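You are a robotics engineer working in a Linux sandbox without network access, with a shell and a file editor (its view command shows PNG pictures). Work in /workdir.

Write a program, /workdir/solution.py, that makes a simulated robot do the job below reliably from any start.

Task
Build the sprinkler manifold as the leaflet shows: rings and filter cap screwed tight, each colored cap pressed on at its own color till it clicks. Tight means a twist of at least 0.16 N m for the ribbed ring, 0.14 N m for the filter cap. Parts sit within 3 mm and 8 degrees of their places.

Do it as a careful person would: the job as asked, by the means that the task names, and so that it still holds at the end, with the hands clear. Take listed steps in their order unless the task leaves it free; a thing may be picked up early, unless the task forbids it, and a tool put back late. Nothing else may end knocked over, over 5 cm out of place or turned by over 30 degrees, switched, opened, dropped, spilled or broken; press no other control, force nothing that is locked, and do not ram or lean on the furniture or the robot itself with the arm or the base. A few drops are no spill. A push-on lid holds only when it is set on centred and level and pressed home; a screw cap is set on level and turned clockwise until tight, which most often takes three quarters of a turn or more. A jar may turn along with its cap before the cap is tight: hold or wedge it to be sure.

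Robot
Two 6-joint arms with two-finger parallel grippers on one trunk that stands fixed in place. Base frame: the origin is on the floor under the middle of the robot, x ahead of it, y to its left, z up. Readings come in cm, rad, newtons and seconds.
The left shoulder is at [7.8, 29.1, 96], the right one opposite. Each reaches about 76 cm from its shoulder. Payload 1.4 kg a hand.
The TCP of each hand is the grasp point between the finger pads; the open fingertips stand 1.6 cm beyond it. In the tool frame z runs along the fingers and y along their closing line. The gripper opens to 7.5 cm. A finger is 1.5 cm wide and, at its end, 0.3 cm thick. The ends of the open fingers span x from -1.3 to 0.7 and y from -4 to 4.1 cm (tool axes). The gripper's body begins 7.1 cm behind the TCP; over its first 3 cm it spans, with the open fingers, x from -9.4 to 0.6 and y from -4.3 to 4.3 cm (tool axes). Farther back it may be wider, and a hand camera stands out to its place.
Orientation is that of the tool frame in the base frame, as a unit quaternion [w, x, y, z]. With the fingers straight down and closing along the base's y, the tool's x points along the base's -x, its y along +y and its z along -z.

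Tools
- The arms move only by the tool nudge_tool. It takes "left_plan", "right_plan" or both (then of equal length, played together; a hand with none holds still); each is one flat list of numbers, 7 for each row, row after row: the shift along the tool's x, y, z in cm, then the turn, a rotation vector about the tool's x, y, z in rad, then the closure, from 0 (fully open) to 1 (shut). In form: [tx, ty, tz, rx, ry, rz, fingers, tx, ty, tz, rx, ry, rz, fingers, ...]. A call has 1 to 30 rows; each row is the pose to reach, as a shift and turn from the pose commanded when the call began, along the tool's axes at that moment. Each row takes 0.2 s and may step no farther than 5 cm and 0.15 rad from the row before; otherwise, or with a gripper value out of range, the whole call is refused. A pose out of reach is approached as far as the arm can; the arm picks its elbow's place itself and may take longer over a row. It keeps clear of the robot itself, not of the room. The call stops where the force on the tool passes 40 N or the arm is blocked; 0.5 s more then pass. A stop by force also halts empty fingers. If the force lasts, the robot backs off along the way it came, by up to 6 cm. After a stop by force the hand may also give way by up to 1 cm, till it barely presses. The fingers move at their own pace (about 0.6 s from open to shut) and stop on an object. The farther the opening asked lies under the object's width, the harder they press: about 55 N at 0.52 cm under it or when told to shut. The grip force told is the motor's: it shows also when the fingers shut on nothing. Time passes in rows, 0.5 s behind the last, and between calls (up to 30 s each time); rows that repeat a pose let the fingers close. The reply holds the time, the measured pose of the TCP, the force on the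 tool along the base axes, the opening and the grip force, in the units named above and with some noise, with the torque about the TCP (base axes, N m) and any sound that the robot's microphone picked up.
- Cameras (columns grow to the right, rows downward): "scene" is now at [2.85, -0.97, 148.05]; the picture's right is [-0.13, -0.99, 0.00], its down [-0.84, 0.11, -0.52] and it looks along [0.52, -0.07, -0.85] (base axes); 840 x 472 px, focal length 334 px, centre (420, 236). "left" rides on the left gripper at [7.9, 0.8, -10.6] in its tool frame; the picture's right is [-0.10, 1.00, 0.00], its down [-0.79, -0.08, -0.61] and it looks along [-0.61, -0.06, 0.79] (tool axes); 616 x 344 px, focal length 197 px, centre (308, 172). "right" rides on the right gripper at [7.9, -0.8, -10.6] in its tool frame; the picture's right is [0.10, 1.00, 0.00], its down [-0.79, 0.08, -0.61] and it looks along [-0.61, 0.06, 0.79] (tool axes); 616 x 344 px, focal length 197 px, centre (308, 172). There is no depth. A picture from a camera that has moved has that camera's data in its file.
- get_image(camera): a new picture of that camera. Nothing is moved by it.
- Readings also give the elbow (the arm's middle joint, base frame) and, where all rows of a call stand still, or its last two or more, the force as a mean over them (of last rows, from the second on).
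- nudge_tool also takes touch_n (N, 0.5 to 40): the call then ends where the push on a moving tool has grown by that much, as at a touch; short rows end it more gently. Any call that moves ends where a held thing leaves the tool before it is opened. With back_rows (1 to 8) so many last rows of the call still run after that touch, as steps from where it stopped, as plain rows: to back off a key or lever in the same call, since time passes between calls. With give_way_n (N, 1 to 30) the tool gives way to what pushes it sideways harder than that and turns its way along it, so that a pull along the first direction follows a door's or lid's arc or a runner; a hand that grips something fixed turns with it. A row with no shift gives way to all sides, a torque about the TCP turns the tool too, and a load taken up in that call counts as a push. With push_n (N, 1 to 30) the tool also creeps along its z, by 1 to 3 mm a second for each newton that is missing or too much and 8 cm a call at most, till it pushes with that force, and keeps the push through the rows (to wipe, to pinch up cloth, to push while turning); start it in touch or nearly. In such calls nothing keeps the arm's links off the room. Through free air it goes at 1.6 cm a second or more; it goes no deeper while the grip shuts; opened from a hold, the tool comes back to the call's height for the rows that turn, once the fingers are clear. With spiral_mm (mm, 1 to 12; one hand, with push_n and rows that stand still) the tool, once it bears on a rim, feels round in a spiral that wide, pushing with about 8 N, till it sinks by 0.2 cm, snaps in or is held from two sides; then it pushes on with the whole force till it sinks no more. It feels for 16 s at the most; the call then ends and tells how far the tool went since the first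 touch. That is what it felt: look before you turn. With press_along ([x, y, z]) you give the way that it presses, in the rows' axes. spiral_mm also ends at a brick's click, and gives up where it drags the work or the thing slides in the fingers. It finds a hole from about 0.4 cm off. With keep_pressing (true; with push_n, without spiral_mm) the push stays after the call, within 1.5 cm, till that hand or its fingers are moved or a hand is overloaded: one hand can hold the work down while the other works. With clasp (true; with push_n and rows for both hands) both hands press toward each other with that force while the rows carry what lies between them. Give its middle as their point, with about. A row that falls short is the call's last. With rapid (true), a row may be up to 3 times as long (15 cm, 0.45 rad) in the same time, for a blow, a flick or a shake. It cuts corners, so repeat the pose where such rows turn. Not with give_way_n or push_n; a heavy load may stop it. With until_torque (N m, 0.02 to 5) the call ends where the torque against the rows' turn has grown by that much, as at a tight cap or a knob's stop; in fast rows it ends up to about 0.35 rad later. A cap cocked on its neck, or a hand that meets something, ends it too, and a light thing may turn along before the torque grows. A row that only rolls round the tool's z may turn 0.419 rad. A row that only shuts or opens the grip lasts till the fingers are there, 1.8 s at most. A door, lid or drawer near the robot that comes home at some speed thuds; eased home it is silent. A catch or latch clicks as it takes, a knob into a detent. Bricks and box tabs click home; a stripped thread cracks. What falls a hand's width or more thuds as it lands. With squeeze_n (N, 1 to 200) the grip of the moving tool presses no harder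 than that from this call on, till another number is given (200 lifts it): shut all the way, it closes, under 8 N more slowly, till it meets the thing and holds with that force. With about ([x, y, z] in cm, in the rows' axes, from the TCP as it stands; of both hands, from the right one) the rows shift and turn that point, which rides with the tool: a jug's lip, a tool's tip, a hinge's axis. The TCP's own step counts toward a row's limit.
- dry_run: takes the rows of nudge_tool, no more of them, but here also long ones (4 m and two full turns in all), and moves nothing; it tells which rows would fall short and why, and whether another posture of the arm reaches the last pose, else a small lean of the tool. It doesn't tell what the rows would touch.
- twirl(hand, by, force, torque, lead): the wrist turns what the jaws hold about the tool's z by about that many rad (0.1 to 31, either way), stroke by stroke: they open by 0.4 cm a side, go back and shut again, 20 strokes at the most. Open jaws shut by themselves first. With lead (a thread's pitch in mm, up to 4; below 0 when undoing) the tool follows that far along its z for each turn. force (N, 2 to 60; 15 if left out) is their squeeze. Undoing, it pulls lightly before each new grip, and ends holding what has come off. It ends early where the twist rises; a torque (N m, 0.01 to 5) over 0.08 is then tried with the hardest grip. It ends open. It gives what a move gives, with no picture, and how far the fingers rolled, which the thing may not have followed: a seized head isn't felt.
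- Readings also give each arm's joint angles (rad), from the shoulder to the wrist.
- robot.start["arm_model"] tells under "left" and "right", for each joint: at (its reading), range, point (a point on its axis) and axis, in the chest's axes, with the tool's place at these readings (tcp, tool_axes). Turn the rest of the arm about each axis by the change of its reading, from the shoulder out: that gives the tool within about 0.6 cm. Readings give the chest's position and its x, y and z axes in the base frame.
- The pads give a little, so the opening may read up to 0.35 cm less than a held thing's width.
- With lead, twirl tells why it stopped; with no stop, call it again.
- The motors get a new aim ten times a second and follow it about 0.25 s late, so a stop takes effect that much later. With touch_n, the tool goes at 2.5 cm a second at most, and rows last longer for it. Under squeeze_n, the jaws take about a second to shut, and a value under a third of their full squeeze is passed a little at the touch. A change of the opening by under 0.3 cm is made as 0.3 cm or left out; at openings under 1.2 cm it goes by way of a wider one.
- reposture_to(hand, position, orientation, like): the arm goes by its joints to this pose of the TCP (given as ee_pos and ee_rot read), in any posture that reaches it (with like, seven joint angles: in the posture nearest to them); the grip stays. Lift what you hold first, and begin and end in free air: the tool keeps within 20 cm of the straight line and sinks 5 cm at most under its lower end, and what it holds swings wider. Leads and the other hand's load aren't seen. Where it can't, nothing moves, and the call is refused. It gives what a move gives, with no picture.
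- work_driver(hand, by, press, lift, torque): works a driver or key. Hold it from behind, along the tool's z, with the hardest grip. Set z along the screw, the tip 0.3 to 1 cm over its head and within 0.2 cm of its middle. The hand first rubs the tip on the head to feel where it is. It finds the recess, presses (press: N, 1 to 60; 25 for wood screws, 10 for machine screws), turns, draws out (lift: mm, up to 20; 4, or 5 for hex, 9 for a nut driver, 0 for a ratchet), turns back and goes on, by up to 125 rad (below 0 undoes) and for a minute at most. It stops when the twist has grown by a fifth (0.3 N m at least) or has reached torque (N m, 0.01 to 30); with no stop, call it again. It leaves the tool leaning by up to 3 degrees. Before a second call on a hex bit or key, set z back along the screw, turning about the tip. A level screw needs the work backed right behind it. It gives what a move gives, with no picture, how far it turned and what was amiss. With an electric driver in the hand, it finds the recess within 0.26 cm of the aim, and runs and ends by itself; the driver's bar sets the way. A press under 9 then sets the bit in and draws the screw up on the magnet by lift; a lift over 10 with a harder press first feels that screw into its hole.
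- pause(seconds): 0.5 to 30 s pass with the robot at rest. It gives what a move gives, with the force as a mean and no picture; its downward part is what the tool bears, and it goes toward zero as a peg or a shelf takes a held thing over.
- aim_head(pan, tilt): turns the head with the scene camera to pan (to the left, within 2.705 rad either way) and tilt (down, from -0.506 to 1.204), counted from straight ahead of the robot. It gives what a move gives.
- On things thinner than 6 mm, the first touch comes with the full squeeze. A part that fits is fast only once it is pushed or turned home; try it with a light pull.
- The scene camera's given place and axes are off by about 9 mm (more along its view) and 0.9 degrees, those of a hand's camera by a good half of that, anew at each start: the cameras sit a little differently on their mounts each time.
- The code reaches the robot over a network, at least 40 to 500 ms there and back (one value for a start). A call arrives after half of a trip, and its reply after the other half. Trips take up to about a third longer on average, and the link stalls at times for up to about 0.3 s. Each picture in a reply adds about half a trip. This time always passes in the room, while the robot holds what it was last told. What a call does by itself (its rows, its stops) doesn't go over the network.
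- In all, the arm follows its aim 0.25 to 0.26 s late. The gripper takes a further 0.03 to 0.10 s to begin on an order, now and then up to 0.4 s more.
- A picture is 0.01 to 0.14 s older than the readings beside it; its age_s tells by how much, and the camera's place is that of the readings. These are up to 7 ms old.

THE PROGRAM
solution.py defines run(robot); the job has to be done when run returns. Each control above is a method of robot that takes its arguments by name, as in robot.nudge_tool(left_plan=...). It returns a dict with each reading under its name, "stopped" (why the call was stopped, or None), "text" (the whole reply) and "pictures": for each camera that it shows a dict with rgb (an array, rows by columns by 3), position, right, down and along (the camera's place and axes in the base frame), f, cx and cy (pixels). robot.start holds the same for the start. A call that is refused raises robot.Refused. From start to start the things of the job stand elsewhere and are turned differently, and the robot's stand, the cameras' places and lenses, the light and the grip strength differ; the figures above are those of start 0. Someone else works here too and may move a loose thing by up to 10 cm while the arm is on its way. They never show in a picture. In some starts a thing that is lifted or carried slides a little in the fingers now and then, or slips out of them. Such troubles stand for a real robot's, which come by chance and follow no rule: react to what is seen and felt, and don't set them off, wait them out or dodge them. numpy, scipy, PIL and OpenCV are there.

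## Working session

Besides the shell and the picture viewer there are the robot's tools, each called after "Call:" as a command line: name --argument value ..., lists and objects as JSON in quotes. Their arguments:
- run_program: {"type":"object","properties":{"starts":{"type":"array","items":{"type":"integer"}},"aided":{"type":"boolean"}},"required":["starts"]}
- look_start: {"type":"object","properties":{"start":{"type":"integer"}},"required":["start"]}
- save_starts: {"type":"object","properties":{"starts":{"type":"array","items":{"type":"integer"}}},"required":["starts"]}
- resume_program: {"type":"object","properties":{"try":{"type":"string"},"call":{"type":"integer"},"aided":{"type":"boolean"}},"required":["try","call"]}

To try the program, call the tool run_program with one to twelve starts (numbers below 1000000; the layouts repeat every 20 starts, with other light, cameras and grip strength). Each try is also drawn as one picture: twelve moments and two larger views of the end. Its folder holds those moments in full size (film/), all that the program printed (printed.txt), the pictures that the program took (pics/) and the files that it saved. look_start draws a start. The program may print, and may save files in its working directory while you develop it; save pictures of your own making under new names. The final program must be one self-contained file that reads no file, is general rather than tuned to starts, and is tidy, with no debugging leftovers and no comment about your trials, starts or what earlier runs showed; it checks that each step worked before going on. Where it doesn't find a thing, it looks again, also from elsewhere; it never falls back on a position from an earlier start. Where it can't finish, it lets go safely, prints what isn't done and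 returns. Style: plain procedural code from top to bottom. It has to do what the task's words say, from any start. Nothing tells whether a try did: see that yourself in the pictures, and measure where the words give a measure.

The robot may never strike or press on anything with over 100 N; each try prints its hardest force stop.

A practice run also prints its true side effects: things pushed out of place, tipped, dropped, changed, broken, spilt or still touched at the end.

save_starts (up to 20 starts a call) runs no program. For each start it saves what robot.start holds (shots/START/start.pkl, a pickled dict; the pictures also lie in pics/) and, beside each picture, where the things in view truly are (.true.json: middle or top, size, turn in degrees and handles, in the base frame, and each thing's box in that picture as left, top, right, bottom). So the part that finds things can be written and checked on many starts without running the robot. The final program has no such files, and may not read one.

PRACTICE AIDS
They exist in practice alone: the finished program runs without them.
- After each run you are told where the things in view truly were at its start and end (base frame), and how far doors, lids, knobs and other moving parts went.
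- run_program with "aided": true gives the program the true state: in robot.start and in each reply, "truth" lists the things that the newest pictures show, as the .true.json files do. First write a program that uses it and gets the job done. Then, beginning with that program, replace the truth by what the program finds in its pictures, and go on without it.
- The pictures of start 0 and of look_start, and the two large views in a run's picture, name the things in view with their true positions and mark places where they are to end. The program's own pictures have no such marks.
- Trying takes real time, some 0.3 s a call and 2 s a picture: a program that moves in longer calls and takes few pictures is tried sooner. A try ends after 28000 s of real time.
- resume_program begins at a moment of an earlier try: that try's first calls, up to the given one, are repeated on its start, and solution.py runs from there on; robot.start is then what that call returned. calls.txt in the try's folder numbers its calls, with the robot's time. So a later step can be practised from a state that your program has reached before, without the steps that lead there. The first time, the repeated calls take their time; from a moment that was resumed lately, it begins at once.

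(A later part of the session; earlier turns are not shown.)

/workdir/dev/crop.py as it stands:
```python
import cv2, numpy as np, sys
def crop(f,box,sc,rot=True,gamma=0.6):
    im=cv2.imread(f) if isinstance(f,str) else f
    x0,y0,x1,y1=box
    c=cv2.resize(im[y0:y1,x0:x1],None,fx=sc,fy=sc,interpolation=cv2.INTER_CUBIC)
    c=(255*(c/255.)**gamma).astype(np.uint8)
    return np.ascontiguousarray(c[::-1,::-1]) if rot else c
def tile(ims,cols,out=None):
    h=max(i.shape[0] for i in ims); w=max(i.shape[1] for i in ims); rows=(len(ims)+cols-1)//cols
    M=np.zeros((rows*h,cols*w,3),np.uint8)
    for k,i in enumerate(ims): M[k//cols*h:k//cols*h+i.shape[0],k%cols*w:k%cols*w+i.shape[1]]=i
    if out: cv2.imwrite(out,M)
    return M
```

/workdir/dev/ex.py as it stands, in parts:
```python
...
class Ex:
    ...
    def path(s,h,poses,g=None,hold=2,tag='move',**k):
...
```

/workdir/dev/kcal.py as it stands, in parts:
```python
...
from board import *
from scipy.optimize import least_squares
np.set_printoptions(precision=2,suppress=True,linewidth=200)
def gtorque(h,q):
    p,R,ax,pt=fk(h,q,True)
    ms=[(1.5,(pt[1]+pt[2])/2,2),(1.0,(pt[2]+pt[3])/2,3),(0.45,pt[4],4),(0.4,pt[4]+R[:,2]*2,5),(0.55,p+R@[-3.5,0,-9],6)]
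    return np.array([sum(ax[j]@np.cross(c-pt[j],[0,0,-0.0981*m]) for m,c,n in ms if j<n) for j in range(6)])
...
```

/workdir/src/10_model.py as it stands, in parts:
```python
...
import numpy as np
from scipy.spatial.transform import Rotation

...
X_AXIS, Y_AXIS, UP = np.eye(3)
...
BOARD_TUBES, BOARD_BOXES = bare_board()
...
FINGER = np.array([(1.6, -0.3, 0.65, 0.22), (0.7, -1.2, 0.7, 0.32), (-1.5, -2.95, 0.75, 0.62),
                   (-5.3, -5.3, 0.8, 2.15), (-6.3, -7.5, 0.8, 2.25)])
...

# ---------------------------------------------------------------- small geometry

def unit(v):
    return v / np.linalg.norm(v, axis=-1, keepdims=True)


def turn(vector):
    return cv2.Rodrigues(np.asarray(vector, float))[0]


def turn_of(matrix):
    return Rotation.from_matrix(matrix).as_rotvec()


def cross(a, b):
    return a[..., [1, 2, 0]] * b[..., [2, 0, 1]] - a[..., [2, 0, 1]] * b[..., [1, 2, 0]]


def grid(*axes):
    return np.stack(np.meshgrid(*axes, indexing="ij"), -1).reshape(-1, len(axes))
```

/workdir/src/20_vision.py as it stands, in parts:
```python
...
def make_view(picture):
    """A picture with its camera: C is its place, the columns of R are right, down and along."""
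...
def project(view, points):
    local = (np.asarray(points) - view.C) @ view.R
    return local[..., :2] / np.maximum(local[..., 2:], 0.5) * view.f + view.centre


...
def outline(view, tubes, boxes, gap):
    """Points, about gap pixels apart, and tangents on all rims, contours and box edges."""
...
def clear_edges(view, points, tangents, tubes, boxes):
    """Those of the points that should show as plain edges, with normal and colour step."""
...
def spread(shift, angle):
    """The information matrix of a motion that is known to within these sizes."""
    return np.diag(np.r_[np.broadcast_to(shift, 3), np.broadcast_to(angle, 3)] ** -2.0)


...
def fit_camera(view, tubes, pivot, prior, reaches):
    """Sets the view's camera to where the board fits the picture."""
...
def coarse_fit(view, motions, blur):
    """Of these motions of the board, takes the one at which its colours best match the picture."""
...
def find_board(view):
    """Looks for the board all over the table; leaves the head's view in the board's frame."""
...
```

View /workdir/pics/m1.png

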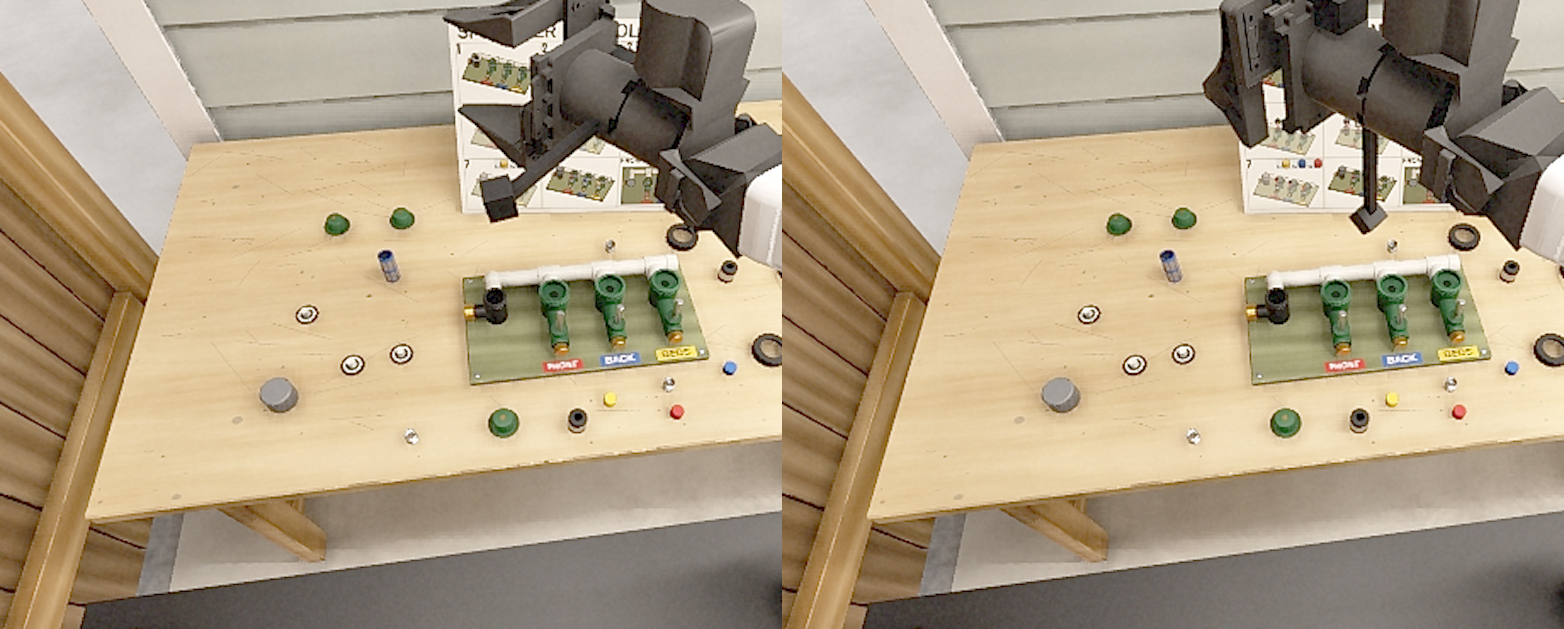

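```bash
cd /workdir; python3 - <<'E'
s=open('src/10_model.py').read()
i=s.index('# ---------------------------------------------------------------- small geometry')
s=s[:i]+'''# ---------------------------------------------------------------- small geometry

inv = np.linalg.inv


def unit(v):
    return v / np.linalg.norm(v, axis=-1, keepdims=True)


def turn(vectors):
    return Rotation.from_rotvec(vectors).as_matrix()


def turn_of(matrices):
    return Rotation.from_matrix(matrices).as_rotvec()


def spin(axis, angles):
    return turn(np.multiply.outer(angles, axis))


def cross(a, b):
    return a[..., [1, 2, 0]] * b[..., [2, 0, 1]] - a[..., [2, 0, 1]] * b[..., [1, 2, 0]]


def grid(*axes):
    return np.stack(np.meshgrid(*axes, indexing="ij"), -1).reshape(-1, len(axes))


def pose_of(position, rotation=np.eye(3)):
    position = np.asarray(position, float)
    pose = np.zeros(np.broadcast_shapes(position.shape[:-1], rotation.shape[:-2]) + (4, 4))
    pose[..., :3, :3], pose[..., :3, 3], pose[..., 3, 3] = rotation, position, 1
    return pose


def motion_pose(motion):
    return pose_of(motion[..., :3], turn(motion[..., 3:]))


def motion_between(a, b):
    """The shift and turn, along the outer axes, that lead from pose a to pose b."""
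    return np.concatenate([b[..., :3, 3] - a[..., :3, 3], turn_of(b[..., :3, :3] @ a[..., :3, :3].swapaxes(-1, -2))], -1)


def moved(pose, motion):
    return pose_of(pose[..., :3, 3] + motion[..., :3], turn(motion[..., 3:]) @ pose[..., :3, :3])


def placed(pose, points):
    return points @ pose[..., :3, :3].swapaxes(-1, -2) + (pose[..., None, :3, 3] if pose.ndim > 2 else pose[:3, 3])


'''
s=s.replace("from scipy.spatial.transform","from scipy.optimize import least_squares\nfrom scipy.spatial.transform")
open('src/10_model.py','w').write(s)
E
cat > src/30_arm.py <<'E'
# ---------------------------------------------------------------- the arms

SIDES = {"left": 1, "right": -1}
ARM_LINKS = np.array([(0, 26.4), (-6, 24.5), (0, 7.4)])
WRIST_TO_TCP = np.array([4.4, 0, 16.62])
FINGERS_DOWN = np.diag([-1.0, 1, -1])
JOINT_LOW = np.array([-2.0, -1.4, 0.36, -1.45, -1.4, -1.95])
JOINT_HIGH = np.array([2.0, 1.95, 2.9, 1.45, 1.4, 1.95])
# How far the true arm may differ from its readings: its base, its joints, its hand.
ERROR_SIZES = np.r_[1.5, 1.5, 1.5, 0.012, 0.012, 0.03, [0.05] * 6, [0.4] * 3, [0.012] * 3]


def forward(q):
    """The tool's pose in the arm's own frame."""
    pitch = np.cumsum(q[..., 1:4], -1)
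    out = 2 + np.cos(pitch) @ ARM_LINKS[:, 0] + np.sin(pitch) @ ARM_LINKS[:, 1]
    up = np.cos(pitch) @ ARM_LINKS[:, 1] - np.sin(pitch) @ ARM_LINKS[:, 0]
    rotation = spin(UP, q[..., 0]) @ spin(Y_AXIS, pitch[..., 2]) @ spin(X_AXIS, q[..., 4]) @ spin(UP, q[..., 5])
    return pose_of(np.stack([out * np.cos(q[..., 0]), out * np.sin(q[..., 0]), up], -1) + rotation @ WRIST_TO_TCP, rotation)


def inverse(pose):
    """The joint angles for a pose; out of reach, those of the stretched arm."""
    wrist = pose[..., :3, 3] - pose[..., :3, :3] @ WRIST_TO_TCP
    swing = np.arctan2(wrist[..., 1], wrist[..., 0])
    m = spin(UP, -swing) @ pose[..., :3, :3]
    pitch = np.arctan2(m[..., 0, 2], m[..., 2, 2]) % (2 * np.pi)
    upper, fore, last = np.linalg.norm(ARM_LINKS, axis=1)
    out, up = np.hypot(wrist[..., 0], wrist[..., 1]) - 2 - last * np.sin(pitch), wrist[..., 2] - last * np.cos(pitch)
    bend = np.arccos(np.clip((out ** 2 + up ** 2 - upper ** 2 - fore ** 2) / (2 * upper * fore), -1, 1))
    shoulder = np.arctan2(out, up) - np.arctan2(fore * np.sin(bend), upper + fore * np.cos(bend))
    elbow = bend - np.arctan2(*ARM_LINKS[1])
    return np.stack([swing, shoulder, elbow, pitch - shoulder - elbow, -np.arcsin(np.clip(m[..., 1, 2], -1, 1)),
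                     np.arctan2(m[..., 1, 0], m[..., 1, 1])], -1)


def joint_room(q):
    """The least angle that a joint has left; below zero, the arm cannot stand so."""
    return np.minimum(q - JOINT_LOW, JOINT_HIGH - q).min(-1)


def tool_pose(arm, q, errors=None):
    """Where the tool truly is at these readings."""
    e = arm.errors if errors is None else errors
    return arm.base @ motion_pose(e[:6]) @ forward(q + e[6:12]) @ motion_pose(e[12:])


def joints_for(arm, pose):
    e = arm.errors
    return inverse(inv(arm.base @ motion_pose(e[:6])) @ pose @ inv(motion_pose(e[12:]))) - e[6:12]


def facing(arm, position, tilt, yaw=0.0, roll=0.0):
    """The tool at this place, its fingers tilted away from the arm's base (and by yaw to the left)."""
    away = np.asarray(position, float) - arm.base[:3, 3]
    bearing = np.arctan2(away[..., 1], away[..., 0]) + yaw
    return pose_of(position, spin(UP, bearing) @ spin(-Y_AXIS, tilt) @ FINGERS_DOWN @ spin(UP, roll))


def read_pose(reading, name):
    rotation = Rotation.from_quat(np.roll(reading[name + "_ee_rot"], -1)).as_matrix()
    return pose_of(reading[name + "_ee_pos"], rotation)


def make_arm(name, start, room):
    origin, camera = pose_of([6, 30 * SIDES[name], 96]), make_view(start["pictures"][name])
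    mount = inv(read_pose(start, name)) @ pose_of(camera.C, camera.R)
    arm = SimpleNamespace(name=name, origin=origin, base=room @ origin, given_mount=mount, mount=mount,
                          errors=np.zeros(len(ERROR_SIZES)), sightings=[], closure=0.0, held=None)
    take_reading(arm, start)
    return arm


def take_reading(arm, reading):
    arm.q = inverse(inv(arm.origin) @ read_pose(reading, arm.name))
    arm.opening = reading[arm.name + "_opening"]
    arm.force = np.array(reading.get(arm.name + "_mean force", reading[arm.name + "_ft_force"]))


def calibrate(arm):
    """Fits the arm's errors to all the poses at which its camera has seen the board."""
    q, seen, weights = map(np.array, zip(*arm.sightings))

    def misses(errors):
        return np.r_[(weights @ motion_between(seen, tool_pose(arm, q, errors))[..., None]).ravel(), errors / ERROR_SIZES]

    arm.errors = least_squares(misses, arm.errors, x_scale=ERROR_SIZES, loss="soft_l1", f_scale=2, max_nfev=8).x


def send(job, arm, joints, hold=2, **options):
    """Plays rows of joint angles, with the arm's closure; the last is held a little."""
    rows = motion_between(np.eye(4), inv(forward(arm.q)) @ forward(np.array(list(joints) + [joints[-1]] * hold)))
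    plan = np.c_[rows, np.full(len(rows), arm.closure)]
    reply = job.robot.nudge_tool(**{arm.name + "_plan": plan.ravel().tolist()}, **options)
    take_reading(arm, reply)
    return reply


def joint_line(a, b, step=3.5):
    """Rows from joint angles a (left out) to b, short enough for the robot."""
    motions = motion_between(forward(np.linspace(a, b, 9)[:-1]), forward(np.linspace(a, b, 9)[1:]))
    count = 8 * max(np.linalg.norm(motions[:, :3], axis=1).max() / step, np.linalg.norm(motions[:, 3:], axis=1).max() / 0.1)
    return np.linspace(a, b, int(count) + 2)[1:]


def play(job, arm, joints, **options):
    for chunk in np.array_split(joints, len(joints) // 25 + 1):
        reply = send(job, arm, chunk, **options)
        if reply["stopped"]:
            break
    return reply


def finger_corners(opening, side):
    z, low, high, thickness = FINGER.T
    return np.array([np.c_[x, side * (opening / 2 + y), z] for x in (low, high) for y in (0 * z, thickness)]).reshape(-1, 3)


def hand_view(job, arm):
    """A new picture of the hand's camera, placed by the arm's calibration, the hand masked out."""
    view = make_view(job.robot.get_image(camera=arm.name)["pictures"][arm.name])
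    arm.q = inverse(inv(arm.origin) @ pose_of(view.C, view.R) @ inv(arm.given_mount))
    view.C, view.R = arm.mount[:3, 3], arm.mount[:3, :3]
    body = grid([-9.4, 0.9], [-5, 5], [-6.3, -9])
    for corners in (finger_corners(arm.opening, -1), finger_corners(arm.opening, 1), body):
        cv2.fillConvexPoly(view.hidden, cv2.convexHull(project(view, corners).astype(np.int32)), 1)
    view.hidden = cv2.dilate(view.hidden, np.ones((15, 15)))
    camera = tool_pose(arm, arm.q) @ arm.mount
    view.C, view.R = camera[:3, 3], camera[:3, :3]
    return view


def sight_board(job, arm, view):
    """Fits the view to the board and learns the arm's errors from it; tells whether it fitted."""
    pivot = tool_pose(arm, arm.q)[:3, 3]
    if len(arm.sightings) < 4:
        for size, count, blur in ((0.03, 6 if not arm.sightings else 3, 4.0), (0.01, 3, 2.0)):
            steps = np.arange(-count, count + 1) * size
            turns = grid(steps, steps, steps)
            coarse_fit(view, np.c_[view.C - turn(turns) @ view.C, turns], blur)
        fit = fit_camera(view, BOARD_TUBES, pivot, spread(2.0, 0.06), (8, 6, 4, 3, 2))
    else:
        fit = fit_camera(view, BOARD_TUBES, pivot, spread(0.5, 0.02), (5, 3, 2))
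    if fit.count < 80 or fit.share < 0.45:
        return fit
    covariance = 4 * inv(fit.information + spread(5, 0.2)) + inv(spread(0.06, 0.003))
    arm.sightings.append((arm.q, pose_of(view.C, view.R) @ inv(arm.mount), np.linalg.cholesky(inv(covariance)).T))
    calibrate(arm)
    return fit


def begin(robot):
    head = make_view(robot.start["pictures"]["scene"])
    given = pose_of(head.C, head.R)
    find_board(head)
    board = given @ inv(pose_of(head.C, head.R))
    room = inv(pose_of(board[:3, 3], spin(UP, turn_of(board[:3, :3])[2])))
    return SimpleNamespace(robot=robot, room=room, arms={name: make_arm(name, robot.start, room) for name in SIDES})


def park(job, arm):
    side = SIDES[arm.name]
    goal = pose_of([10, 18 * side, 4] if side > 0 else [6, -24, 4], spin(UP, 1.0 if side > 0 else -1.3) @ spin(-Y_AXIS, 0.0) @ FINGERS_DOWN)
    play(job, arm, joint_line(arm.q, inverse(goal)))


E
cat > dev/harness.py <<'E'
"""Development only: logs every call of the robot."""
import pickle, time, numpy as np
class Logged:
    def __init__(s, robot):
        s._r=robot; s.start=robot.start; s.Refused=robot.Refused; s.log=[('start',{},s.slim(robot.start))]; s.t0=time.time(); s.t=robot.start.get('t',0); s.truth=robot.start.get('truth')
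    def slim(s,rep):
        o=dict(rep); o.pop('arm_model',None)
        o['pictures']={c:{k:v for k,v in p.items() if k!='rgb'} for c,p in (rep.get('pictures') or {}).items()}
        return o
    def __getattr__(s,name):
        f=getattr(s._r,name)
        def g(**k):
            rep=f(**k); s.log.append((name,k,s.slim(rep))); s.t=rep.get('t',s.t); s.truth=rep.get('truth',s.truth); return rep
        return g
    @property
    def n(s): return len(s.log)-1
    def save(s): pickle.dump(s.log,open('log.pkl','wb'))
E
cat > build.py <<'E'
"""python3 build.py [extra.py]: joins src/*.py (and a development tail) into solution.py"""
import sys,glob
s=''.join(open(f).read() for f in sorted(glob.glob('/workdir/src/*.py')))
open('/workdir/dev/prog.py','w').write(s)
for f in sys.argv[1:]: s+='\n\n'+open(f).read()
open('/workdir/solution.py','w').write(s.rstrip()+'\n')
E
mkdir -p exp; cat > exp/survey.py <<'E'
import sys,pickle,time; sys.path.insert(0,'/workdir/dev')
from harness import Logged
np.set_printoptions(precision=2,suppress=True,linewidth=200)
def run(robot):
    robot=Logged(robot); job=begin(robot); out=[]
    for a in job.arms.values(): park(job,a)
    robot.get_image(camera='scene')
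    rng=np.random.default_rng(int(abs(job.room[0,3])*1000))
    for name in('right','left'):
        a=job.arms[name]; k=0; prev=None
        while k<(22 if name=='right' else 12):
            if k==0: p,t,y,r=np.array([-10,0,22.]),0.3,0,0
            else: p,t,y,r=np.array([rng.uniform(-18,4),rng.uniform(-18,18),rng.uniform(13.5,22)]),rng.uniform(0.1,0.65),rng.uniform(-.7,.7),rng.uniform(-.5,.5)*(k%3==0)
            if k==0:
                d=p-a.base[:3,3]; rr=np.hypot(*d[:2]); p[:2]-=d[:2]/rr*max(rr-45,0)
            P=facing(a,p,t,y,r)
            small=k>=12 and k%2==1
            if small: P=moved(prev,np.r_[rng.uniform(-1,1,3)*(0.15 if k%4==1 else 2),0,0,0])
            q=joints_for(a,P)
            if joint_room(q)<0.02: continue
            cam=P@a.mount; loc=placed(inv(cam),np.array([0,0,3.]))
            if not small and k and (abs(loc[0]/loc[2])>0.7 or loc[1]/loc[2]>-0.1 or loc[1]/loc[2]<-0.7): continue
            if tool_pose(a,joint_line(a.q,q))[:,2,3].min()<12.5: continue
            a.closure=[0,1,0.5,0.25,0.75][k%5]
            rep=play(job,a,joint_line(a.q,q),hold=3)
            t0=time.process_time(); v=hand_view(job,a); pred=tool_pose(a,a.q); fit=sight_board(job,a,v)
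            seen=pose_of(v.C,v.R)@inv(a.mount)
            out.append(dict(name=name,n=robot.n,q=a.q,qcmd=q,seen=seen,pred=pred,fit=fit,opening=a.opening,small=small,cpu=time.process_time()-t0,f=v.f,stopped=rep['stopped']))
            prev=P; k+=1
        a.closure=0; park(job,a)
    job.robot=None
    pickle.dump((job,out),open('survey.pkl','wb')); robot.save(); print('wall',time.time()-robot.t0,robot.t)
E
python3 build.py exp/survey.py; python3 - <<'E'
import sys; sys.path.insert(0,'/workdir/dev')
from prog import *
import pickle,time
np.set_printoptions(precision=3,suppress=True,linewidth=200)
st=pickle.load(open('/workdir/shots/3/start.pkl','rb'))
job=begin(SimpleNamespace(start=st)); print(job.room)
for a in job.arms.values():
    print(a.q,st[a.name+'_joint angles']); P=tool_pose(a,a.q); print(np.abs(joints_for(a,P)-a.q).max(), joint_room(a.q))
for p,az in (([10,18,4],1.0),([6,-24,4],-1.3)): print(inverse(pose_of(p,spin(UP,az)@FINGERS_DOWN)))
E
```

```text
[[  1.      0.006   0.    -46.552]
 [ -0.006   1.      0.     19.622]
 [  0.      0.      1.    -74.035]
 [  0.      0.      0.      1.   ]]
[-0.774  0.312  1.407  1.424 -0.001 -0.77 ] [0.773, 0.311, 0.0, 1.407, 1.424, 1.573, 0.771]
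1.5543122344752192e-15 0.025793823432458618
[ 0.231  0.164  1.591  1.385 -0.006  0.229] [0.232, 0.164, 0.0, 1.59, 1.386, 1.566, 0.23]
2.220446049250313e-16 0.06503544340186074
[ 1.052 -0.083  1.826  1.398 -0.     0.052]
[-1.322  0.075  1.669  1.398 -0.    -0.022]
```

Call:
run_program --starts '[1,2,3,4]'

```text
start 1: the program ran to its end; ended at 145 s after 75 calls; force stops 0; side effects: none; picture: runs/007_start1/film.png
truly, at the start (base frame, cm): valve diaphragm middle [63.1, 9.0, 74.8], turned 147.0 degrees; valve spring middle [37.8, 7.9, 74.8], turned -148.0 degrees; valve bonnet middle [45.5, 23.2, 75.3], turned -24.0 degrees; solenoid coil middle [34.9, -43.4, 75.5], turned -77.0 degrees; valve diaphragm middle [39.5, -21.8, 74.8], turned -54.0 degrees; valve spring middle [57.3, 6.5, 74.8], turned 19.0 degrees; valve bonnet middle [36.1, -9.3, 75.3], turned -140.0 degrees; solenoid coil middle [61.1, -58.7, 75.5], turned -134.0 degrees; valve diaphragm middle [53.8, 29.3, 74.8], turned -167.0 degrees; valve spring middle [66.5, -9.4, 74.8], turned -119.0 degrees; valve bonnet middle [48.7, 11.7, 75.3], turned -26.0 degrees; solenoid coil middle [44.5, -50.6, 75.5], turned -133.0 degrees; filter screen middle [52.9, 4.2, 76.8], turned -10.0 degrees; ribbed ring middle [46.4, -42.2, 74.7], turned 47.0 degrees; red zone cap middle [37.5, -37.8, 74.7], turned 7.0 degrees; ribbed ring middle [54.4, -51.2, 74.7], turned 109.0 degrees
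truly, at the end (base frame, cm): valve diaphragm middle [63.1, 9.0, 74.8], turned 147.0 degrees; valve spring middle [37.8, 7.9, 74.8], turned -148.0 degrees; valve bonnet middle [45.5, 23.2, 75.3], turned -24.0 degrees; solenoid coil middle [34.9, -43.4, 75.5], turned -77.0 degrees; valve diaphragm middle [39.5, -21.8, 74.8], turned -54.0 degrees; valve spring middle [57.3, 6.5, 74.8], turned 19.0 degrees; valve bonnet middle [36.1, -9.3, 75.3], turned -140.0 degrees; solenoid coil middle [61.1, -58.7, 75.5], turned -134.0 degrees; valve diaphragm middle [53.8, 29.3, 74.8], turned -167.0 degrees; valve spring middle [66.5, -9.4, 74.8], turned -119.0 degrees; valve bonnet middle [48.7, 11.7, 75.3], turned -26.0 degrees; solenoid coil middle [44.5, -50.6, 75.5], turned -133.0 degrees; filter screen middle [52.9, 4.2, 76.8], turned -10.0 degrees; ribbed ring middle [46.4, -42.2, 74.7], turned 47.0 degrees; red zone cap middle [37.5, -37.8, 74.7], turned 7.0 degrees; ribbed ring middle [54.4, -51.2, 74.7], turned 109.0 degrees
wall 94.53639435768127 144.4

start 2: the program ran to its end; ended at 127 s after 73 calls; force stops 0; side effects: none; picture: runs/007_start2/film.png
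truly, at the start (base frame, cm): valve diaphragm middle [40.6, -3.2, 74.8], turned -132.0 degrees; valve spring middle [49.5, 14.4, 74.8], turned 177.0 degrees; valve bonnet middle [47.3, 41.6, 75.3], turned -176.0 degrees; solenoid coil middle [49.9, -45.6, 75.5], turned 178.0 degrees; valve diaphragm middle [69.1, 22.4, 74.8], turned -139.0 degrees; valve spring middle [48.3, 20.7, 74.8], turned -114.0 degrees; valve bonnet middle [56.6, 35.8, 75.3], turned -112.0 degrees; solenoid coil middle [58.2, -45.0, 75.5], turned -78.0 degrees; valve diaphragm middle [57.3, 15.6, 74.8], turned -119.0 degrees; valve spring middle [73.3, -24.6, 74.8], turned 145.0 degrees; valve bonnet middle [44.9, 30.2, 75.3], turned 15.0 degrees; solenoid coil middle [75.2, -47.1, 75.5], turned -22.0 degrees; filter screen middle [69.0, 15.1, 76.8], turned 3.0 degrees; ribbed ring middle [43.1, -37.9, 74.7], turned -109.0 degrees; red zone cap middle [43.9, -26.5, 74.7], turned -12.0 degrees; ribbed ring middle [57.3, -36.9, 74.7], turned -91.0 degrees
truly, at the end (base frame, cm): valve diaphragm middle [40.6, -3.2, 74.8], turned -132.0 degrees; valve spring middle [49.5, 14.4, 74.8], turned 177.0 degrees; valve bonnet middle [47.3, 41.6, 75.3], turned -176.0 degrees; solenoid coil middle [49.9, -45.6, 75.5], turned 178.0 degrees; valve diaphragm middle [69.1, 22.4, 74.8], turned -139.0 degrees; valve spring middle [48.3, 20.7, 74.8], turned -114.0 degrees; valve bonnet middle [56.6, 35.8, 75.3], turned -112.0 degrees; solenoid coil middle [58.2, -45.0, 75.5], turned -78.0 degrees; valve diaphragm middle [57.3, 15.6, 74.8], turned -119.0 degrees; valve spring middle [73.3, -24.6, 74.8], turned 145.0 degrees; valve bonnet middle [44.9, 30.2, 75.3], turned 15.0 degrees; solenoid coil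 middle [75.2, -47.1, 75.5], turned -22.0 degrees; filter screen middle [69.0, 15.1, 76.8], turned 3.0 degrees; ribbed ring middle [43.1, -37.9, 74.7], turned -109.0 degrees; red zone cap middle [43.9, -26.5, 74.7], turned -12.0 degrees; ribbed ring middle [57.3, -36.9, 74.7], turned -91.0 degrees
wall 83.62251114845276 127.2

start 3: the program ran to its end; ended at 118 s after 75 calls; force stops 0; side effects: none; picture: runs/007_start3/film.png
truly, at the start (base frame, cm): valve diaphragm middle [37.5, 5.1, 74.8], turned -114.0 degrees; valve spring middle [31.7, 5.0, 74.8], turned -53.0 degrees; valve bonnet middle [33.9, 13.7, 75.3], turned 163.0 degrees; solenoid coil middle [32.3, -45.8, 75.5], turned 41.0 degrees; valve diaphragm middle [32.4, -11.2, 74.8], turned 54.0 degrees; valve spring middle [30.8, -19.1, 74.8], turned -88.0 degrees; valve bonnet middle [55.4, 27.2, 75.3], turned 150.0 degrees; solenoid coil middle [39.9, -52.7, 75.5], turned -86.0 degrees; valve diaphragm middle [74.4, 8.9, 74.8], turned 23.0 degrees; valve spring middle [27.3, -34.2, 74.8], turned 167.0 degrees; valve bonnet middle [53.1, 15.7, 75.3], turned -16.0 degrees; solenoid coil middle [54.4, -48.8, 75.5], turned 50.0 degrees; filter screen middle [60.7, -5.1, 76.8], turned -86.0 degrees; ribbed ring middle [43.6, -43.4, 74.7], turned -26.0 degrees; red zone cap middle [33.7, -29.9, 74.7], turned 52.0 degrees; ribbed ring middle [59.2, -40.1, 74.7], turned 68.0 degrees
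truly, at the end (base frame, cm): valve diaphragm middle [37.5, 5.1, 74.8], turned -114.0 degrees; valve spring middle [31.7, 5.0, 74.8], turned -53.0 degrees; valve bonnet middle [33.9, 13.7, 75.3], turned 163.0 degrees; solenoid coil middle [32.3, -45.8, 75.5], turned 41.0 degrees; valve diaphragm middle [32.4, -11.2, 74.8], turned 54.0 degrees; valve spring middle [30.8, -19.1, 74.8], turned -88.0 degrees; valve bonnet middle [55.4, 27.2, 75.3], turned 150.0 degrees; solenoid coil middle [39.9, -52.7, 75.5], turned -86.0 degrees; valve diaphragm middle [74.4, 8.9, 74.8], turned 23.0 degrees; valve spring middle [27.3, -34.2, 74.8], turned 167.0 degrees; valve bonnet middle [53.1, 15.7, 75.3], turned -16.0 degrees; solenoid coil middle [54.4, -48.8, 75.5], turned 50.0 degrees; filter screen middle [60.7, -5.1, 76.8], turned -86.0 degrees; ribbed ring middle [43.6, -43.4, 74.7], turned -26.0 degrees; red zone cap middle [33.7, -29.9, 74.7], turned 52.0 degrees; ribbed ring middle [59.2, -40.1, 74.7], turned 68.0 degrees
wall 80.28839349746704 117.8

start 4: the program ran to its end; ended at 124 s after 75 calls; force stops 0; side effects: none; picture: runs/007_start4/film.png
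truly, at the start (base frame, cm): valve diaphragm middle [39.3, 8.5, 74.8], turned 76.0 degrees; valve spring middle [47.7, -4.9, 74.8], turned 128.0 degrees; valve bonnet middle [40.4, -1.5, 75.3], turned -106.0 degrees; solenoid coil middle [38.9, -44.1, 75.5], turned 8.0 degrees; valve diaphragm middle [47.1, 6.2, 74.8], turned 47.0 degrees; valve spring middle [67.8, -7.3, 74.8], turned 94.0 degrees; valve bonnet middle [36.9, -19.6, 75.3], turned -83.0 degrees; solenoid coil middle [60.2, -71.4, 75.5], turned -30.0 degrees; valve diaphragm middle [54.4, 8.8, 74.8], turned -175.0 degrees; valve spring middle [44.9, -49.7, 74.8], turned -174.0 degrees; valve bonnet middle [60.0, 16.5, 75.3], turned -37.0 degrees; solenoid coil middle [67.1, -50.3, 75.5], turned -118.0 degrees; filter screen middle [36.6, -8.4, 76.8], turned -101.0 degrees; ribbed ring middle [40.4, -55.4, 74.7], turned 80.0 degrees; red zone cap middle [36.2, -27.7, 74.7], turned -23.0 degrees; ribbed ring middle [50.2, -60.8, 74.7], turned -144.0 degrees
truly, at the end (base frame, cm): valve diaphragm middle [39.3, 8.5, 74.8], turned 76.0 degrees; valve spring middle [47.7, -4.9, 74.8], turned 128.0 degrees; valve bonnet middle [40.4, -1.5, 75.3], turned -106.0 degrees; solenoid coil middle [38.9, -44.1, 75.5], turned 8.0 degrees; valve diaphragm middle [47.1, 6.2, 74.8], turned 47.0 degrees; valve spring middle [67.8, -7.3, 74.8], turned 94.0 degrees; valve bonnet middle [36.9, -19.6, 75.3], turned -83.0 degrees; solenoid coil middle [60.2, -71.4, 75.5], turned -30.0 degrees; valve diaphragm middle [54.4, 8.8, 74.8], turned -175.0 degrees; valve spring middle [44.9, -49.7, 74.8], turned -174.0 degrees; valve bonnet middle [60.0, 16.5, 75.3], turned -37.0 degrees; solenoid coil middle [67.1,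 -50.3, 75.5], turned -118.0 degrees; filter screen middle [36.6, -8.4, 76.8], turned -101.0 degrees; ribbed ring middle [40.4, -55.4, 74.7], turned 80.0 degrees; red zone cap middle [36.2, -27.7, 74.7], turned -23.0 degrees; ribbed ring middle [50.2, -60.8, 74.7], turned -144.0 degrees
wall 82.61309218406677 124.1
```

```bash
cd /workdir; cat > dev/an1.py <<'E'
import sys; sys.path.insert(0,'/workdir/dev')
from prog import *
import pickle
np.set_printoptions(precision=1,suppress=True,linewidth=200)
for s in (1,2,3,4):
    job,out=pickle.load(open(f'/workdir/runs/007_start{s}/survey.pkl','rb'))
    for name in('right','left'):
        a=job.arms[name]; O=[o for o in out if o['name']==name]
        E=np.array([motion_between(tool_pose(a,o['q']),o['seen']) for o in O])*np.r_[[10]*3,[57.3]*3]
        print(s,name,'n',len(a.sightings),len(O),'share',min(o['fit'].share for o in O).__round__(2),'rms',np.round(E.std(0),2).tolist(),'base',a.errors[:3]*10,np.degrees(a.errors[3:6]),'dq',np.degrees(a.errors[6:12]),'tool',a.errors[12:15]*10,np.degrees(a.errors[15:]))
        if s==1 and name=='right':
            for o,e in zip(O,E):
                sd=np.sqrt(np.diag(inv(o['fit'].information)))*np.r_[[10]*3,[57.3]*3]
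                print('  ',int(o['small']),o['fit'].count,round(o['fit'].share,2),np.round(e,2).tolist(),'pred',motion_between(o['pred'],o['seen'])[:3]*10,'sd',np.round(sd[:3],2).tolist(),'track',motion_between(forward(o['qcmd']),forward(o['q']))[:3]*10,round(o['cpu'],2))
E
python3 dev/an1.py
```

```text
1 right n 22 22 share 0.71 rms [0.58, 0.69, 0.44, 0.07, 0.11, 0.13] base [-17.4  -7.5   3.9] [-0.1 -0.6  0. ] dq [ 0.1  0.6  0.7 -1.7  1.1 -1.5] tool [ 2.2 -0.  -0.2] [-0.1  0.2 -0.1]
   0 504 0.8 [-1.18, 0.94, 0.27, -0.03, -0.23, 0.08] pred [-15.8  -9.1   1.2] sd [0.54, 0.45, 0.39] track [-2.   1.   4.1] 0.26
   0 628 0.83 [0.23, -0.03, -0.13, -0.05, -0.15, 0.02] pred [-0.8 -3.  -3. ] sd [0.24, 0.16, 0.23] track [ 1.2 -2.6 -2.6] 0.15
   0 476 0.73 [0.16, -0.78, 0.33, 0.04, 0.09, -0.17] pred [-1.  -0.8  0.4] sd [0.22, 0.23, 0.26] track [-1.3  2.1 -1.1] 0.14
   0 393 0.71 [-1.81, -0.31, 0.89, 0.21, -0.2, 0.14] pred [-1.8  0.5 -1. ] sd [0.51, 0.51, 0.7] track [3.1 0.2 3. ] 0.14
   0 504 0.73 [0.15, -0.56, 0.17, 0.07, -0.07, -0.1] pred [ 0.3 -0.9 -1.2] sd [0.11, 0.1, 0.07] track [-1.9 -2.  -1.7] 0.07
   0 344 0.8 [0.7, -0.93, 0.16, 0.06, 0.06, -0.03] pred [ 3.2 -2.   0.3] sd [0.29, 0.24, 0.2] track [ 1.1  0.1 -1.3] 0.06
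   0 619 0.83 [0.11, -0.11, -1.04, 0.07, 0.02, 0.0] pred [-0.2  0.4 -1.1] sd [0.34, 0.21, 0.26] track [ 0.3 -0.4 -0.9] 0.06
   0 558 0.79 [-0.05, 0.65, -0.31, 0.02, -0.05, 0.13] pred [ 0.4  1.  -0.4] sd [0.32, 0.28, 0.38] track [-0.5  1.6 -1.7] 0.06
   0 551 0.76 [0.34, -0.75, 0.5, 0.08, 0.06, -0.11] pred [ 0.5 -0.7  0.5] sd [0.19, 0.15, 0.19] track [-2.3  1.6  1.2] 0.06
   0 460 0.82 [0.23, 1.38, -0.49, 0.05, 0.05, 0.09] pred [ 0.3  1.7 -0.5] sd [0.38, 0.23, 0.3] track [1.9 0.1 0.9] 0.06
   0 345 0.81 [-0.57, 0.24, -0.13, 0.02, -0.13, 0.16] pred [-0.2  0.1 -0.2] sd [0.34, 0.33, 0.38] track [-0.4 -0.2 -0.7] 0.05
   0 466 0.82 [0.27, -0.05, 0.28, -0.06, 0.14, -0.06] pred [-0.1  0.1  0.4] sd [0.39, 0.29, 0.22] track [0.4 0.5 2.3] 0.06
   0 409 0.8 [0.53, -0.49, 0.16, -0.08, 0.06, -0.16] pred [ 1.  -0.9  0.1] sd [0.19, 0.14, 0.16] track [-0.8 -2.1 -1.5] 0.06
   1 420 0.8 [0.64, -0.73, -0.07, -0.11, 0.09, -0.18] pred [ 0.7 -0.8 -0.1] sd [0.19, 0.14, 0.16] track [ 0.1 -0.1 -1.4] 0.05
   0 437 0.77 [-0.54, 0.78, -0.24, 0.05, 0.05, 0.05] pred [-0.7  0.9 -0.3] sd [0.21, 0.18, 0.13] track [-0.3  0.7  0.9] 0.06
   1 387 0.79 [0.09, -0.66, -0.01, 0.03, 0.13, -0.15] pred [ 0.1 -0.7 -0. ] sd [0.27, 0.24, 0.16] track [ 1.6 -0.5  1.5] 0.06
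   0 489 0.82 [-0.68, -0.27, -0.02, 0.03, -0.12, 0.14] pred [-0.8 -0.  -0.2] sd [0.5, 0.5, 0.61] track [-0.4  0.6  0.5] 0.06
   1 469 0.82 [-0.59, -0.22, 0.22, 0.05, -0.16, 0.18] pred [-0.6 -0.1  0.1] sd [0.51, 0.51, 0.62] track [-0.7 -0.2 -0.2] 0.06
   0 458 0.83 [-0.03, 1.14, 0.29, -0.1, 0.07, 0.19] pred [-0.1  1.2  0.2] sd [0.44, 0.33, 0.22] track [0.1 0.5 1.8] 0.06
   1 486 0.8 [0.06, -0.55, -0.24, -0.09, 0.09, -0.11] pred [ 0.  -0.7 -0.3] sd [0.42, 0.31, 0.21] track [ 0.1 -0.4 -1. ] 0.06
   0 468 0.83 [-0.04, 0.71, -0.95, 0.01, -0.04, 0.1] pred [-0.1  0.9 -1.1] sd [0.6, 0.35, 0.52] track [-0.2 -0.1 -1.3] 0.06
   1 508 0.84 [0.05, 0.87, -0.57, 0.02, -0.08, 0.19] pred [ 0.1  1.  -0.6] sd [0.59, 0.35, 0.52] track [0.4 0.3 0.9] 0.06
1 left n 12 12 share 0.73 rms [0.76, 0.75, 0.27, 0.09, 0.1, 0.13] base [-25.3 -12.6   7.6] [ 0.4 -0.5 -0.1] dq [-0.2  0.7  0.2 -2.5 -2.6 -2.2] tool [ 4.2 -3.2 -4. ] [ 0.4  0.4 -0. ]
2 right n 22 22 share 0.78 rms [0.58, 0.9, 0.38, 0.1, 0.13, 0.12] base [  1.4  12.5 -15. ] [ 0.1 -1.   0.2] dq [ 0.5  1.2 -0.  -1.2  0.1 -2. ] tool [-4.8 -5.   1.7] [ 0.3  0.1 -0. ]
2 left n 10 12 share 0.12 rms [0.87, 1.42, 0.96, 0.37, 0.19, 0.2] base [ 18.3  15.9 -23.1] [ 0.2 -0.8  0.1] dq [ 0.4  1.1 -0.1  4.9  0.1  0.5] tool [-1.4 -2.7 -0.5] [0.1 0.6 0.1]
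3 right n 22 22 share 0.71 rms [0.32, 0.51, 0.27, 0.04, 0.08, 0.12] base [-9.  -4.1 -0.7] [-0.1 -0.9  0.1] dq [ 0.3  1.2 -0.3 -0.5 -0.1  2.3] tool [-1.8  2.6 -1.6] [-0.  -0.1  0.1]
3 left n 12 12 share 0.7 rms [0.94, 0.63, 0.92, 0.14, 0.11, 0.17] base [-23.9  -0.7  -0.3] [-0.  -0.3  0. ] dq [ 0.1  0.9 -0.4 -3.3 -1.1 -1.7] tool [ 3.5  3.8 -1.8] [-0.2  0.1 -0.2]
4 right n 22 22 share 0.67 rms [0.64, 0.6, 0.44, 0.09, 0.18, 0.12] base [-2.4 -0.5 16.2] [-0.2 -1.4  0.3] dq [ 0.8  1.8  0.2 -1.1  0.7  2.3] tool [ 4.9 -0.8 -2.9] [0.3 0.3 0.1]
4 left n 12 12 share 0.7 rms [0.81, 0.72, 0.43, 0.07, 0.11, 0.11] base [-15.7   1.1  10.5] [ 0.2 -1.5  0.4] dq [ 1.2  1.6 -0.2 -1.3  2.  -1.1] tool [-2.2  3.5 -0.4] [-0.   0.4 -0.1]
```

```bash
cd /workdir; cat > dev/an2.py <<'E'
import sys; sys.path.insert(0,'/workdir/dev')
from prog import *
from kcal import gtorque
import pickle
np.set_printoptions(precision=2,suppress=True,linewidth=200)
for s in (1,2,3,4):
    job,out=pickle.load(open(f'/workdir/runs/007_start{s}/survey.pkl','rb'))
    for name in('right','left'):
        a=job.arms[name]; O=[o for o in out if o['name']==name]
        if s==2 and name=='left': print([(o['n'],o['fit'].count,round(o['fit'].share,2)) for o in O])
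        q=np.array([o['q'] for o in O]); seen=np.array([o['seen'] for o in O]); ok=np.array([o['fit'].share>0.45 for o in O])
        W=np.array([np.linalg.cholesky(inv(inv(o['fit'].information+spread(5,.2))+inv(spread(0.02,0.0007)))).T for o in O])*ok[:,None,None]
        dq=np.diff(q,axis=0,prepend=q[:1]*0+[[-1.3 if name=='right' else 1,0,1.7,1.4,0,0]]); B=np.zeros_like(q); b=np.zeros(6)
        for i in range(len(q)): b=np.clip(b+dq[i]/0.002,-1,1); B[i]=b
        T=np.array([gtorque(name,x) for x in q]); 
        for useB,useC in((0,0),(1,0),(1,1)):
            def f(x,raw=False):
                e=motion_between(seen,tool_pose(a,q+x[18:24]*B*useB+x[24:]*T*useC,x[:18]))
                if raw: return e[ok]
                return np.r_[(W@e[...,None]).ravel(),x[:18]/ERROR_SIZES,x[18:24]/0.003,x[24:]/0.02]
            r=least_squares(f,np.r_[a.errors,np.zeros(12)],loss='soft_l1',x_scale='jac'); x=r.x
            print(s,name,useB,useC,'cost %.0f'%r.cost,(f(x,True)*np.r_[[10]*3,[57.3]*3]).std(0),'B',np.degrees(x[18:24]) if useB else '','C',np.degrees(x[24:]) if useC else '',np.degrees(x[3:6]) if useC else '')
E
python3 dev/an2.py
```

```text
1 right 0 0 cost 106 [0.59 0.75 0.45 0.07 0.11 0.13] B  C  
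1 right 1 0 cost 80 [0.59 0.65 0.35 0.07 0.12 0.11] B [-0.08 -0.03 -0.01 -0.01  0.01  0.01] C  
1 right 1 1 cost 74 [0.58 0.6  0.31 0.08 0.1  0.11] B [-0.07 -0.03 -0.   -0.01  0.    0.01] C [-0.    0.03  0.12  0.14 -0.41  0.32] [-0.   -0.65  0.05]
1 left 0 0 cost 62 [0.88 0.81 0.37 0.09 0.11 0.14] B  C  
1 left 1 0 cost 52 [0.89 0.6  0.35 0.09 0.11 0.12] B [-0.04 -0.02 -0.   -0.05 -0.   -0.06] C  
1 left 1 1 cost 50 [0.86 0.53 0.34 0.08 0.09 0.12] B [-0.04 -0.02 -0.01 -0.04 -0.02 -0.07] C [ 0.    0.02 -0.02  0.37  0.02 -0.02] [ 0.26 -0.67 -0.  ]
2 right 0 0 cost 144 [0.61 0.92 0.35 0.09 0.13 0.12] B  C  
2 right 1 0 cost 88 [0.55 0.64 0.41 0.08 0.13 0.08] B [-0.12 -0.01  0.    0.01 -0.07 -0.03] C  
2 right 1 1 cost 78 [0.45 0.71 0.4  0.07 0.08 0.09] B [-0.12 -0.02 -0.    0.01 -0.04 -0.02] C [ 0.    0.04 -0.01  0.23  1.34  0.74] [ 0.13 -1.06  0.21]
[(50, 320, 0.73), (52, 403, 0.73), (54, 360, 0.7), (56, 390, 0.74), (58, 319, 0.73), (60, 460, 0.74), (62, 441, 0.75), (64, 425, 0.65), (66, 370, 0.75), (68, 64, 0.12), (70, 67, 0.14), (72, 383, 0.67)]
2 left 0 0 cost 53 [0.36 1.19 0.81 0.18 0.19 0.11] B  C  
2 left 1 0 cost 32 [0.41 0.6  0.95 0.11 0.2  0.1 ] B [-0.09 -0.    0.06  0.04  0.04 -0.01] C  
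2 left 1 1 cost 25 [0.36 0.53 0.76 0.08 0.15 0.1 ] B [-0.09 -0.06 -0.01  0.02  0.05  0.  ] C [ 0.   -0.01 -0.69  1.4   0.58 -0.03] [-0.19 -1.41  0.21]
3 right 0 0 cost 73 [0.29 0.55 0.26 0.04 0.07 0.12] B  C  
3 right 1 0 cost 63 [0.31 0.49 0.23 0.05 0.07 0.1 ] B [-0.03 -0.03 -0.02 -0.01 -0.07 -0.07] C  
3 right 1 1 cost 61 [0.3  0.47 0.21 0.05 0.07 0.1 ] B [-0.02 -0.03 -0.01 -0.01 -0.06 -0.07] C [-0.    0.01  0.05  0.16  0.46  0.04] [-0.08 -0.96  0.11]
3 left 0 0 cost 66 [0.97 0.72 0.98 0.15 0.11 0.18] B  C  
3 left 1 0 cost 56 [0.98 0.51 0.89 0.13 0.11 0.11] B [-0.06 -0.02  0.02  0.04 -0.04 -0.12] C  
3 left 1 1 cost 52 [0.98 0.43 0.88 0.1  0.1  0.1 ] B [-0.07 -0.03  0.01  0.04 -0.07 -0.13] C [ 0.    0.01  0.03  0.52  0.16 -0.01] [-0.01 -0.41  0.01]
4 right 0 0 cost 80 [0.7  0.61 0.43 0.09 0.18 0.12] B  C  
4 right 1 0 cost 75 [0.7  0.63 0.42 0.09 0.18 0.11] B [-0.02  0.    0.02  0.01 -0.02  0.02] C  
4 right 1 1 cost 70 [0.59 0.61 0.41 0.08 0.14 0.11] B [-0.02  0.    0.02  0.02 -0.01  0.02] C [-0.    0.02  0.04  0.42  2.45 -0.15] [-0.15 -1.54  0.28]
4 left 0 0 cost 61 [0.84 0.75 0.47 0.07 0.1  0.11] B  C  
4 left 1 0 cost 27 [0.74 0.24 0.49 0.06 0.12 0.08] B [-0.11 -0.03 -0.01 -0.02 -0.02 -0.06] C  
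4 left 1 1 cost 26 [0.66 0.24 0.47 0.06 0.11 0.08] B [-0.11 -0.03 -0.01 -0.02  0.02 -0.05] C [-0.    0.01 -0.06  0.19  1.1  -0.03] [ 0.24 -1.52  0.47]
```

```bash
cd /workdir; cat > dev/show.py <<'E'
import sys; sys.path.insert(0,'/workdir/dev')
from prog import *
from crop import tile
import pickle,json,glob
np.set_printoptions(precision=2,suppress=True,linewidth=200)
def load(run,n):
    f=glob.glob(f'/workdir/runs/{run}/pics/{n:03d}_*.png')[0]; return cv2.imread(f)[...,::-1].copy()
def vw(rgb,cam,f):
    h,w=rgb.shape[:2]
    return SimpleNamespace(rgb=rgb.astype(np.float32),f=f,centre=np.array([w/2,h/2]),C=cam[:3,3],R=cam[:3,:3],hidden=np.zeros((h,w),np.uint8))
def draw(v,pts=None,sc=2,box=None,gamma=0.7,rot=True,col=(255,0,255)):
    h,w=v.rgb.shape[:2]; x0,y0,x1,y1=box or (0,0,w,h)
    im=cv2.warpAffine(v.rgb,np.array([[sc,0,-sc*x0+(sc-1)/2],[0,sc,-sc*y0+(sc-1)/2.]]),(int((x1-x0)*sc),int((y1-y0)*sc)),flags=cv2.INTER_CUBIC)
    im=np.ascontiguousarray((255*(np.clip(im,0,255)/255)**gamma).astype(np.uint8)[...,::-1])
    for P,c in (pts if isinstance(pts,list) else [(pts,col)]):
        if P is None or len(P)==0: continue
        for u in (project(v,P)-[x0,y0])*sc-0.5:
            if np.abs(u).max()<5000: cv2.circle(im,tuple(int(round(a*4)) for a in u),4,c,-1,cv2.LINE_AA,2)
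    return np.ascontiguousarray(im[::-1,::-1]) if rot else im
def edges(v,tubes,boxes=BOARD_BOXES,gap=4): return clear_edges(v,*outline(v,tubes,boxes,gap),tubes,boxes)[0]
E
python3 - <<'E'
import sys; sys.path.insert(0,'/workdir/dev')
from show import *
job,out=pickle.load(open(f'/workdir/runs/007_start2/survey.pkl','rb')); a=job.arms['left']; ims=[]
for o in out:
    if o['n'] in(66,68,70,72):
        v=vw(load('007_start2',o['n']),tool_pose(a,o['q'])@a.mount,o['f']); ims.append(draw(v,edges(v,BOARD_TUBES),1.25)); print(o['q'],o['qcmd'],o['stopped'])
tile(ims,2,'pics/m1.png')
E
```

```text
[-0.51  0.59  1.11  0.96  0.14  0.3 ] [-0.5   0.6   1.1   0.97  0.14  0.31] NoneTraceback (most recent call last):
  File "<stdin>", line 6, in <module>
  File "/workdir/dev/show.py", line 7, in load
    f=glob.glob(f'/workdir/runs/{run}/pics/{n:03d}_*.png')[0]; return cv2.imread(f)[...,::-1].copy()
      ~~~~~~~~~~~~~~~~~~~~~~~~~~~~~~~~~~~~~~~~~~~~~~~~~~~~^^^
IndexError: list index out of range
```

View /workdir/pics/m1.png

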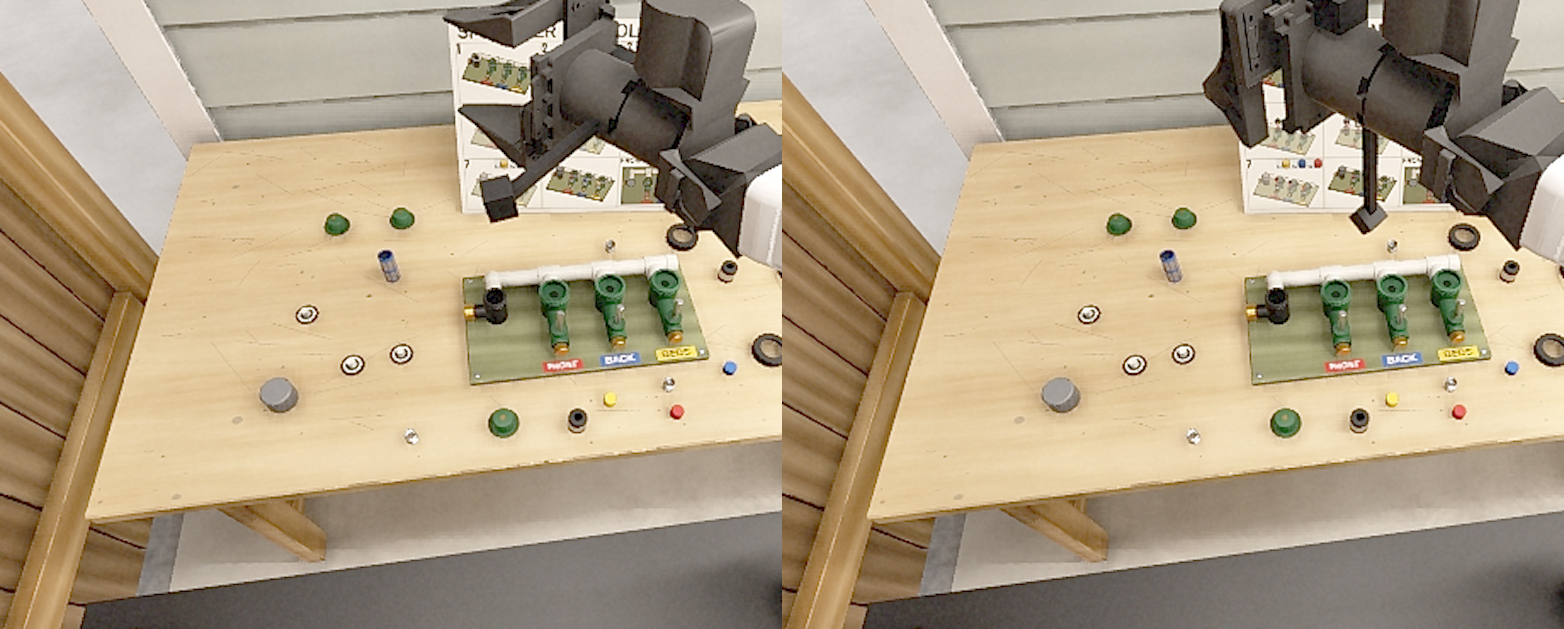

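```bash
cd /workdir; ls runs/007_start2/pics | grep png | tr '\n' ' '; tail -12 runs/007_start2/calls.txt; cat runs/007_start2/printed.txt; du -sh runs/007_start2; df -h /workdir | tail -1
```

```text
000_left.png 000_right.png 000_scene.png 004_scene.png 007_right.png 009_right.png 012_right.png 014_right.png 017_right.png 019_right.png 022_right.png 024_right.png 027_right.png 029_right.png 032_right.png 034_right.png 037_right.png 039_right.png 042_right.png 044_right.png 047_right.png 049_right.png 052_right.png 054_right.png 056_right.png 059_right.png 064_left.png 066_left.png 069_left.png 071_left.png 073_left.png 076_left.png 079_left.png 081_left.png 084_left.png 086_left.png 089_left.png 091_left.png 62 106.1 s get_image
63 108.8 s nudge_tool
64 109.1 s get_image
65 111.9 s nudge_tool
66 112.1 s get_image
67 115.2 s nudge_tool
68 115.5 s get_image
69 118.5 s nudge_tool
70 118.8 s get_image
71 121.1 s nudge_tool
72 121.4 s get_image
73 127.2 s nudge_tool
wall 83.62251114845276 127.2
19M	runs/007_start2
/dev/vda        252G  1.7G   80G   3% /
```

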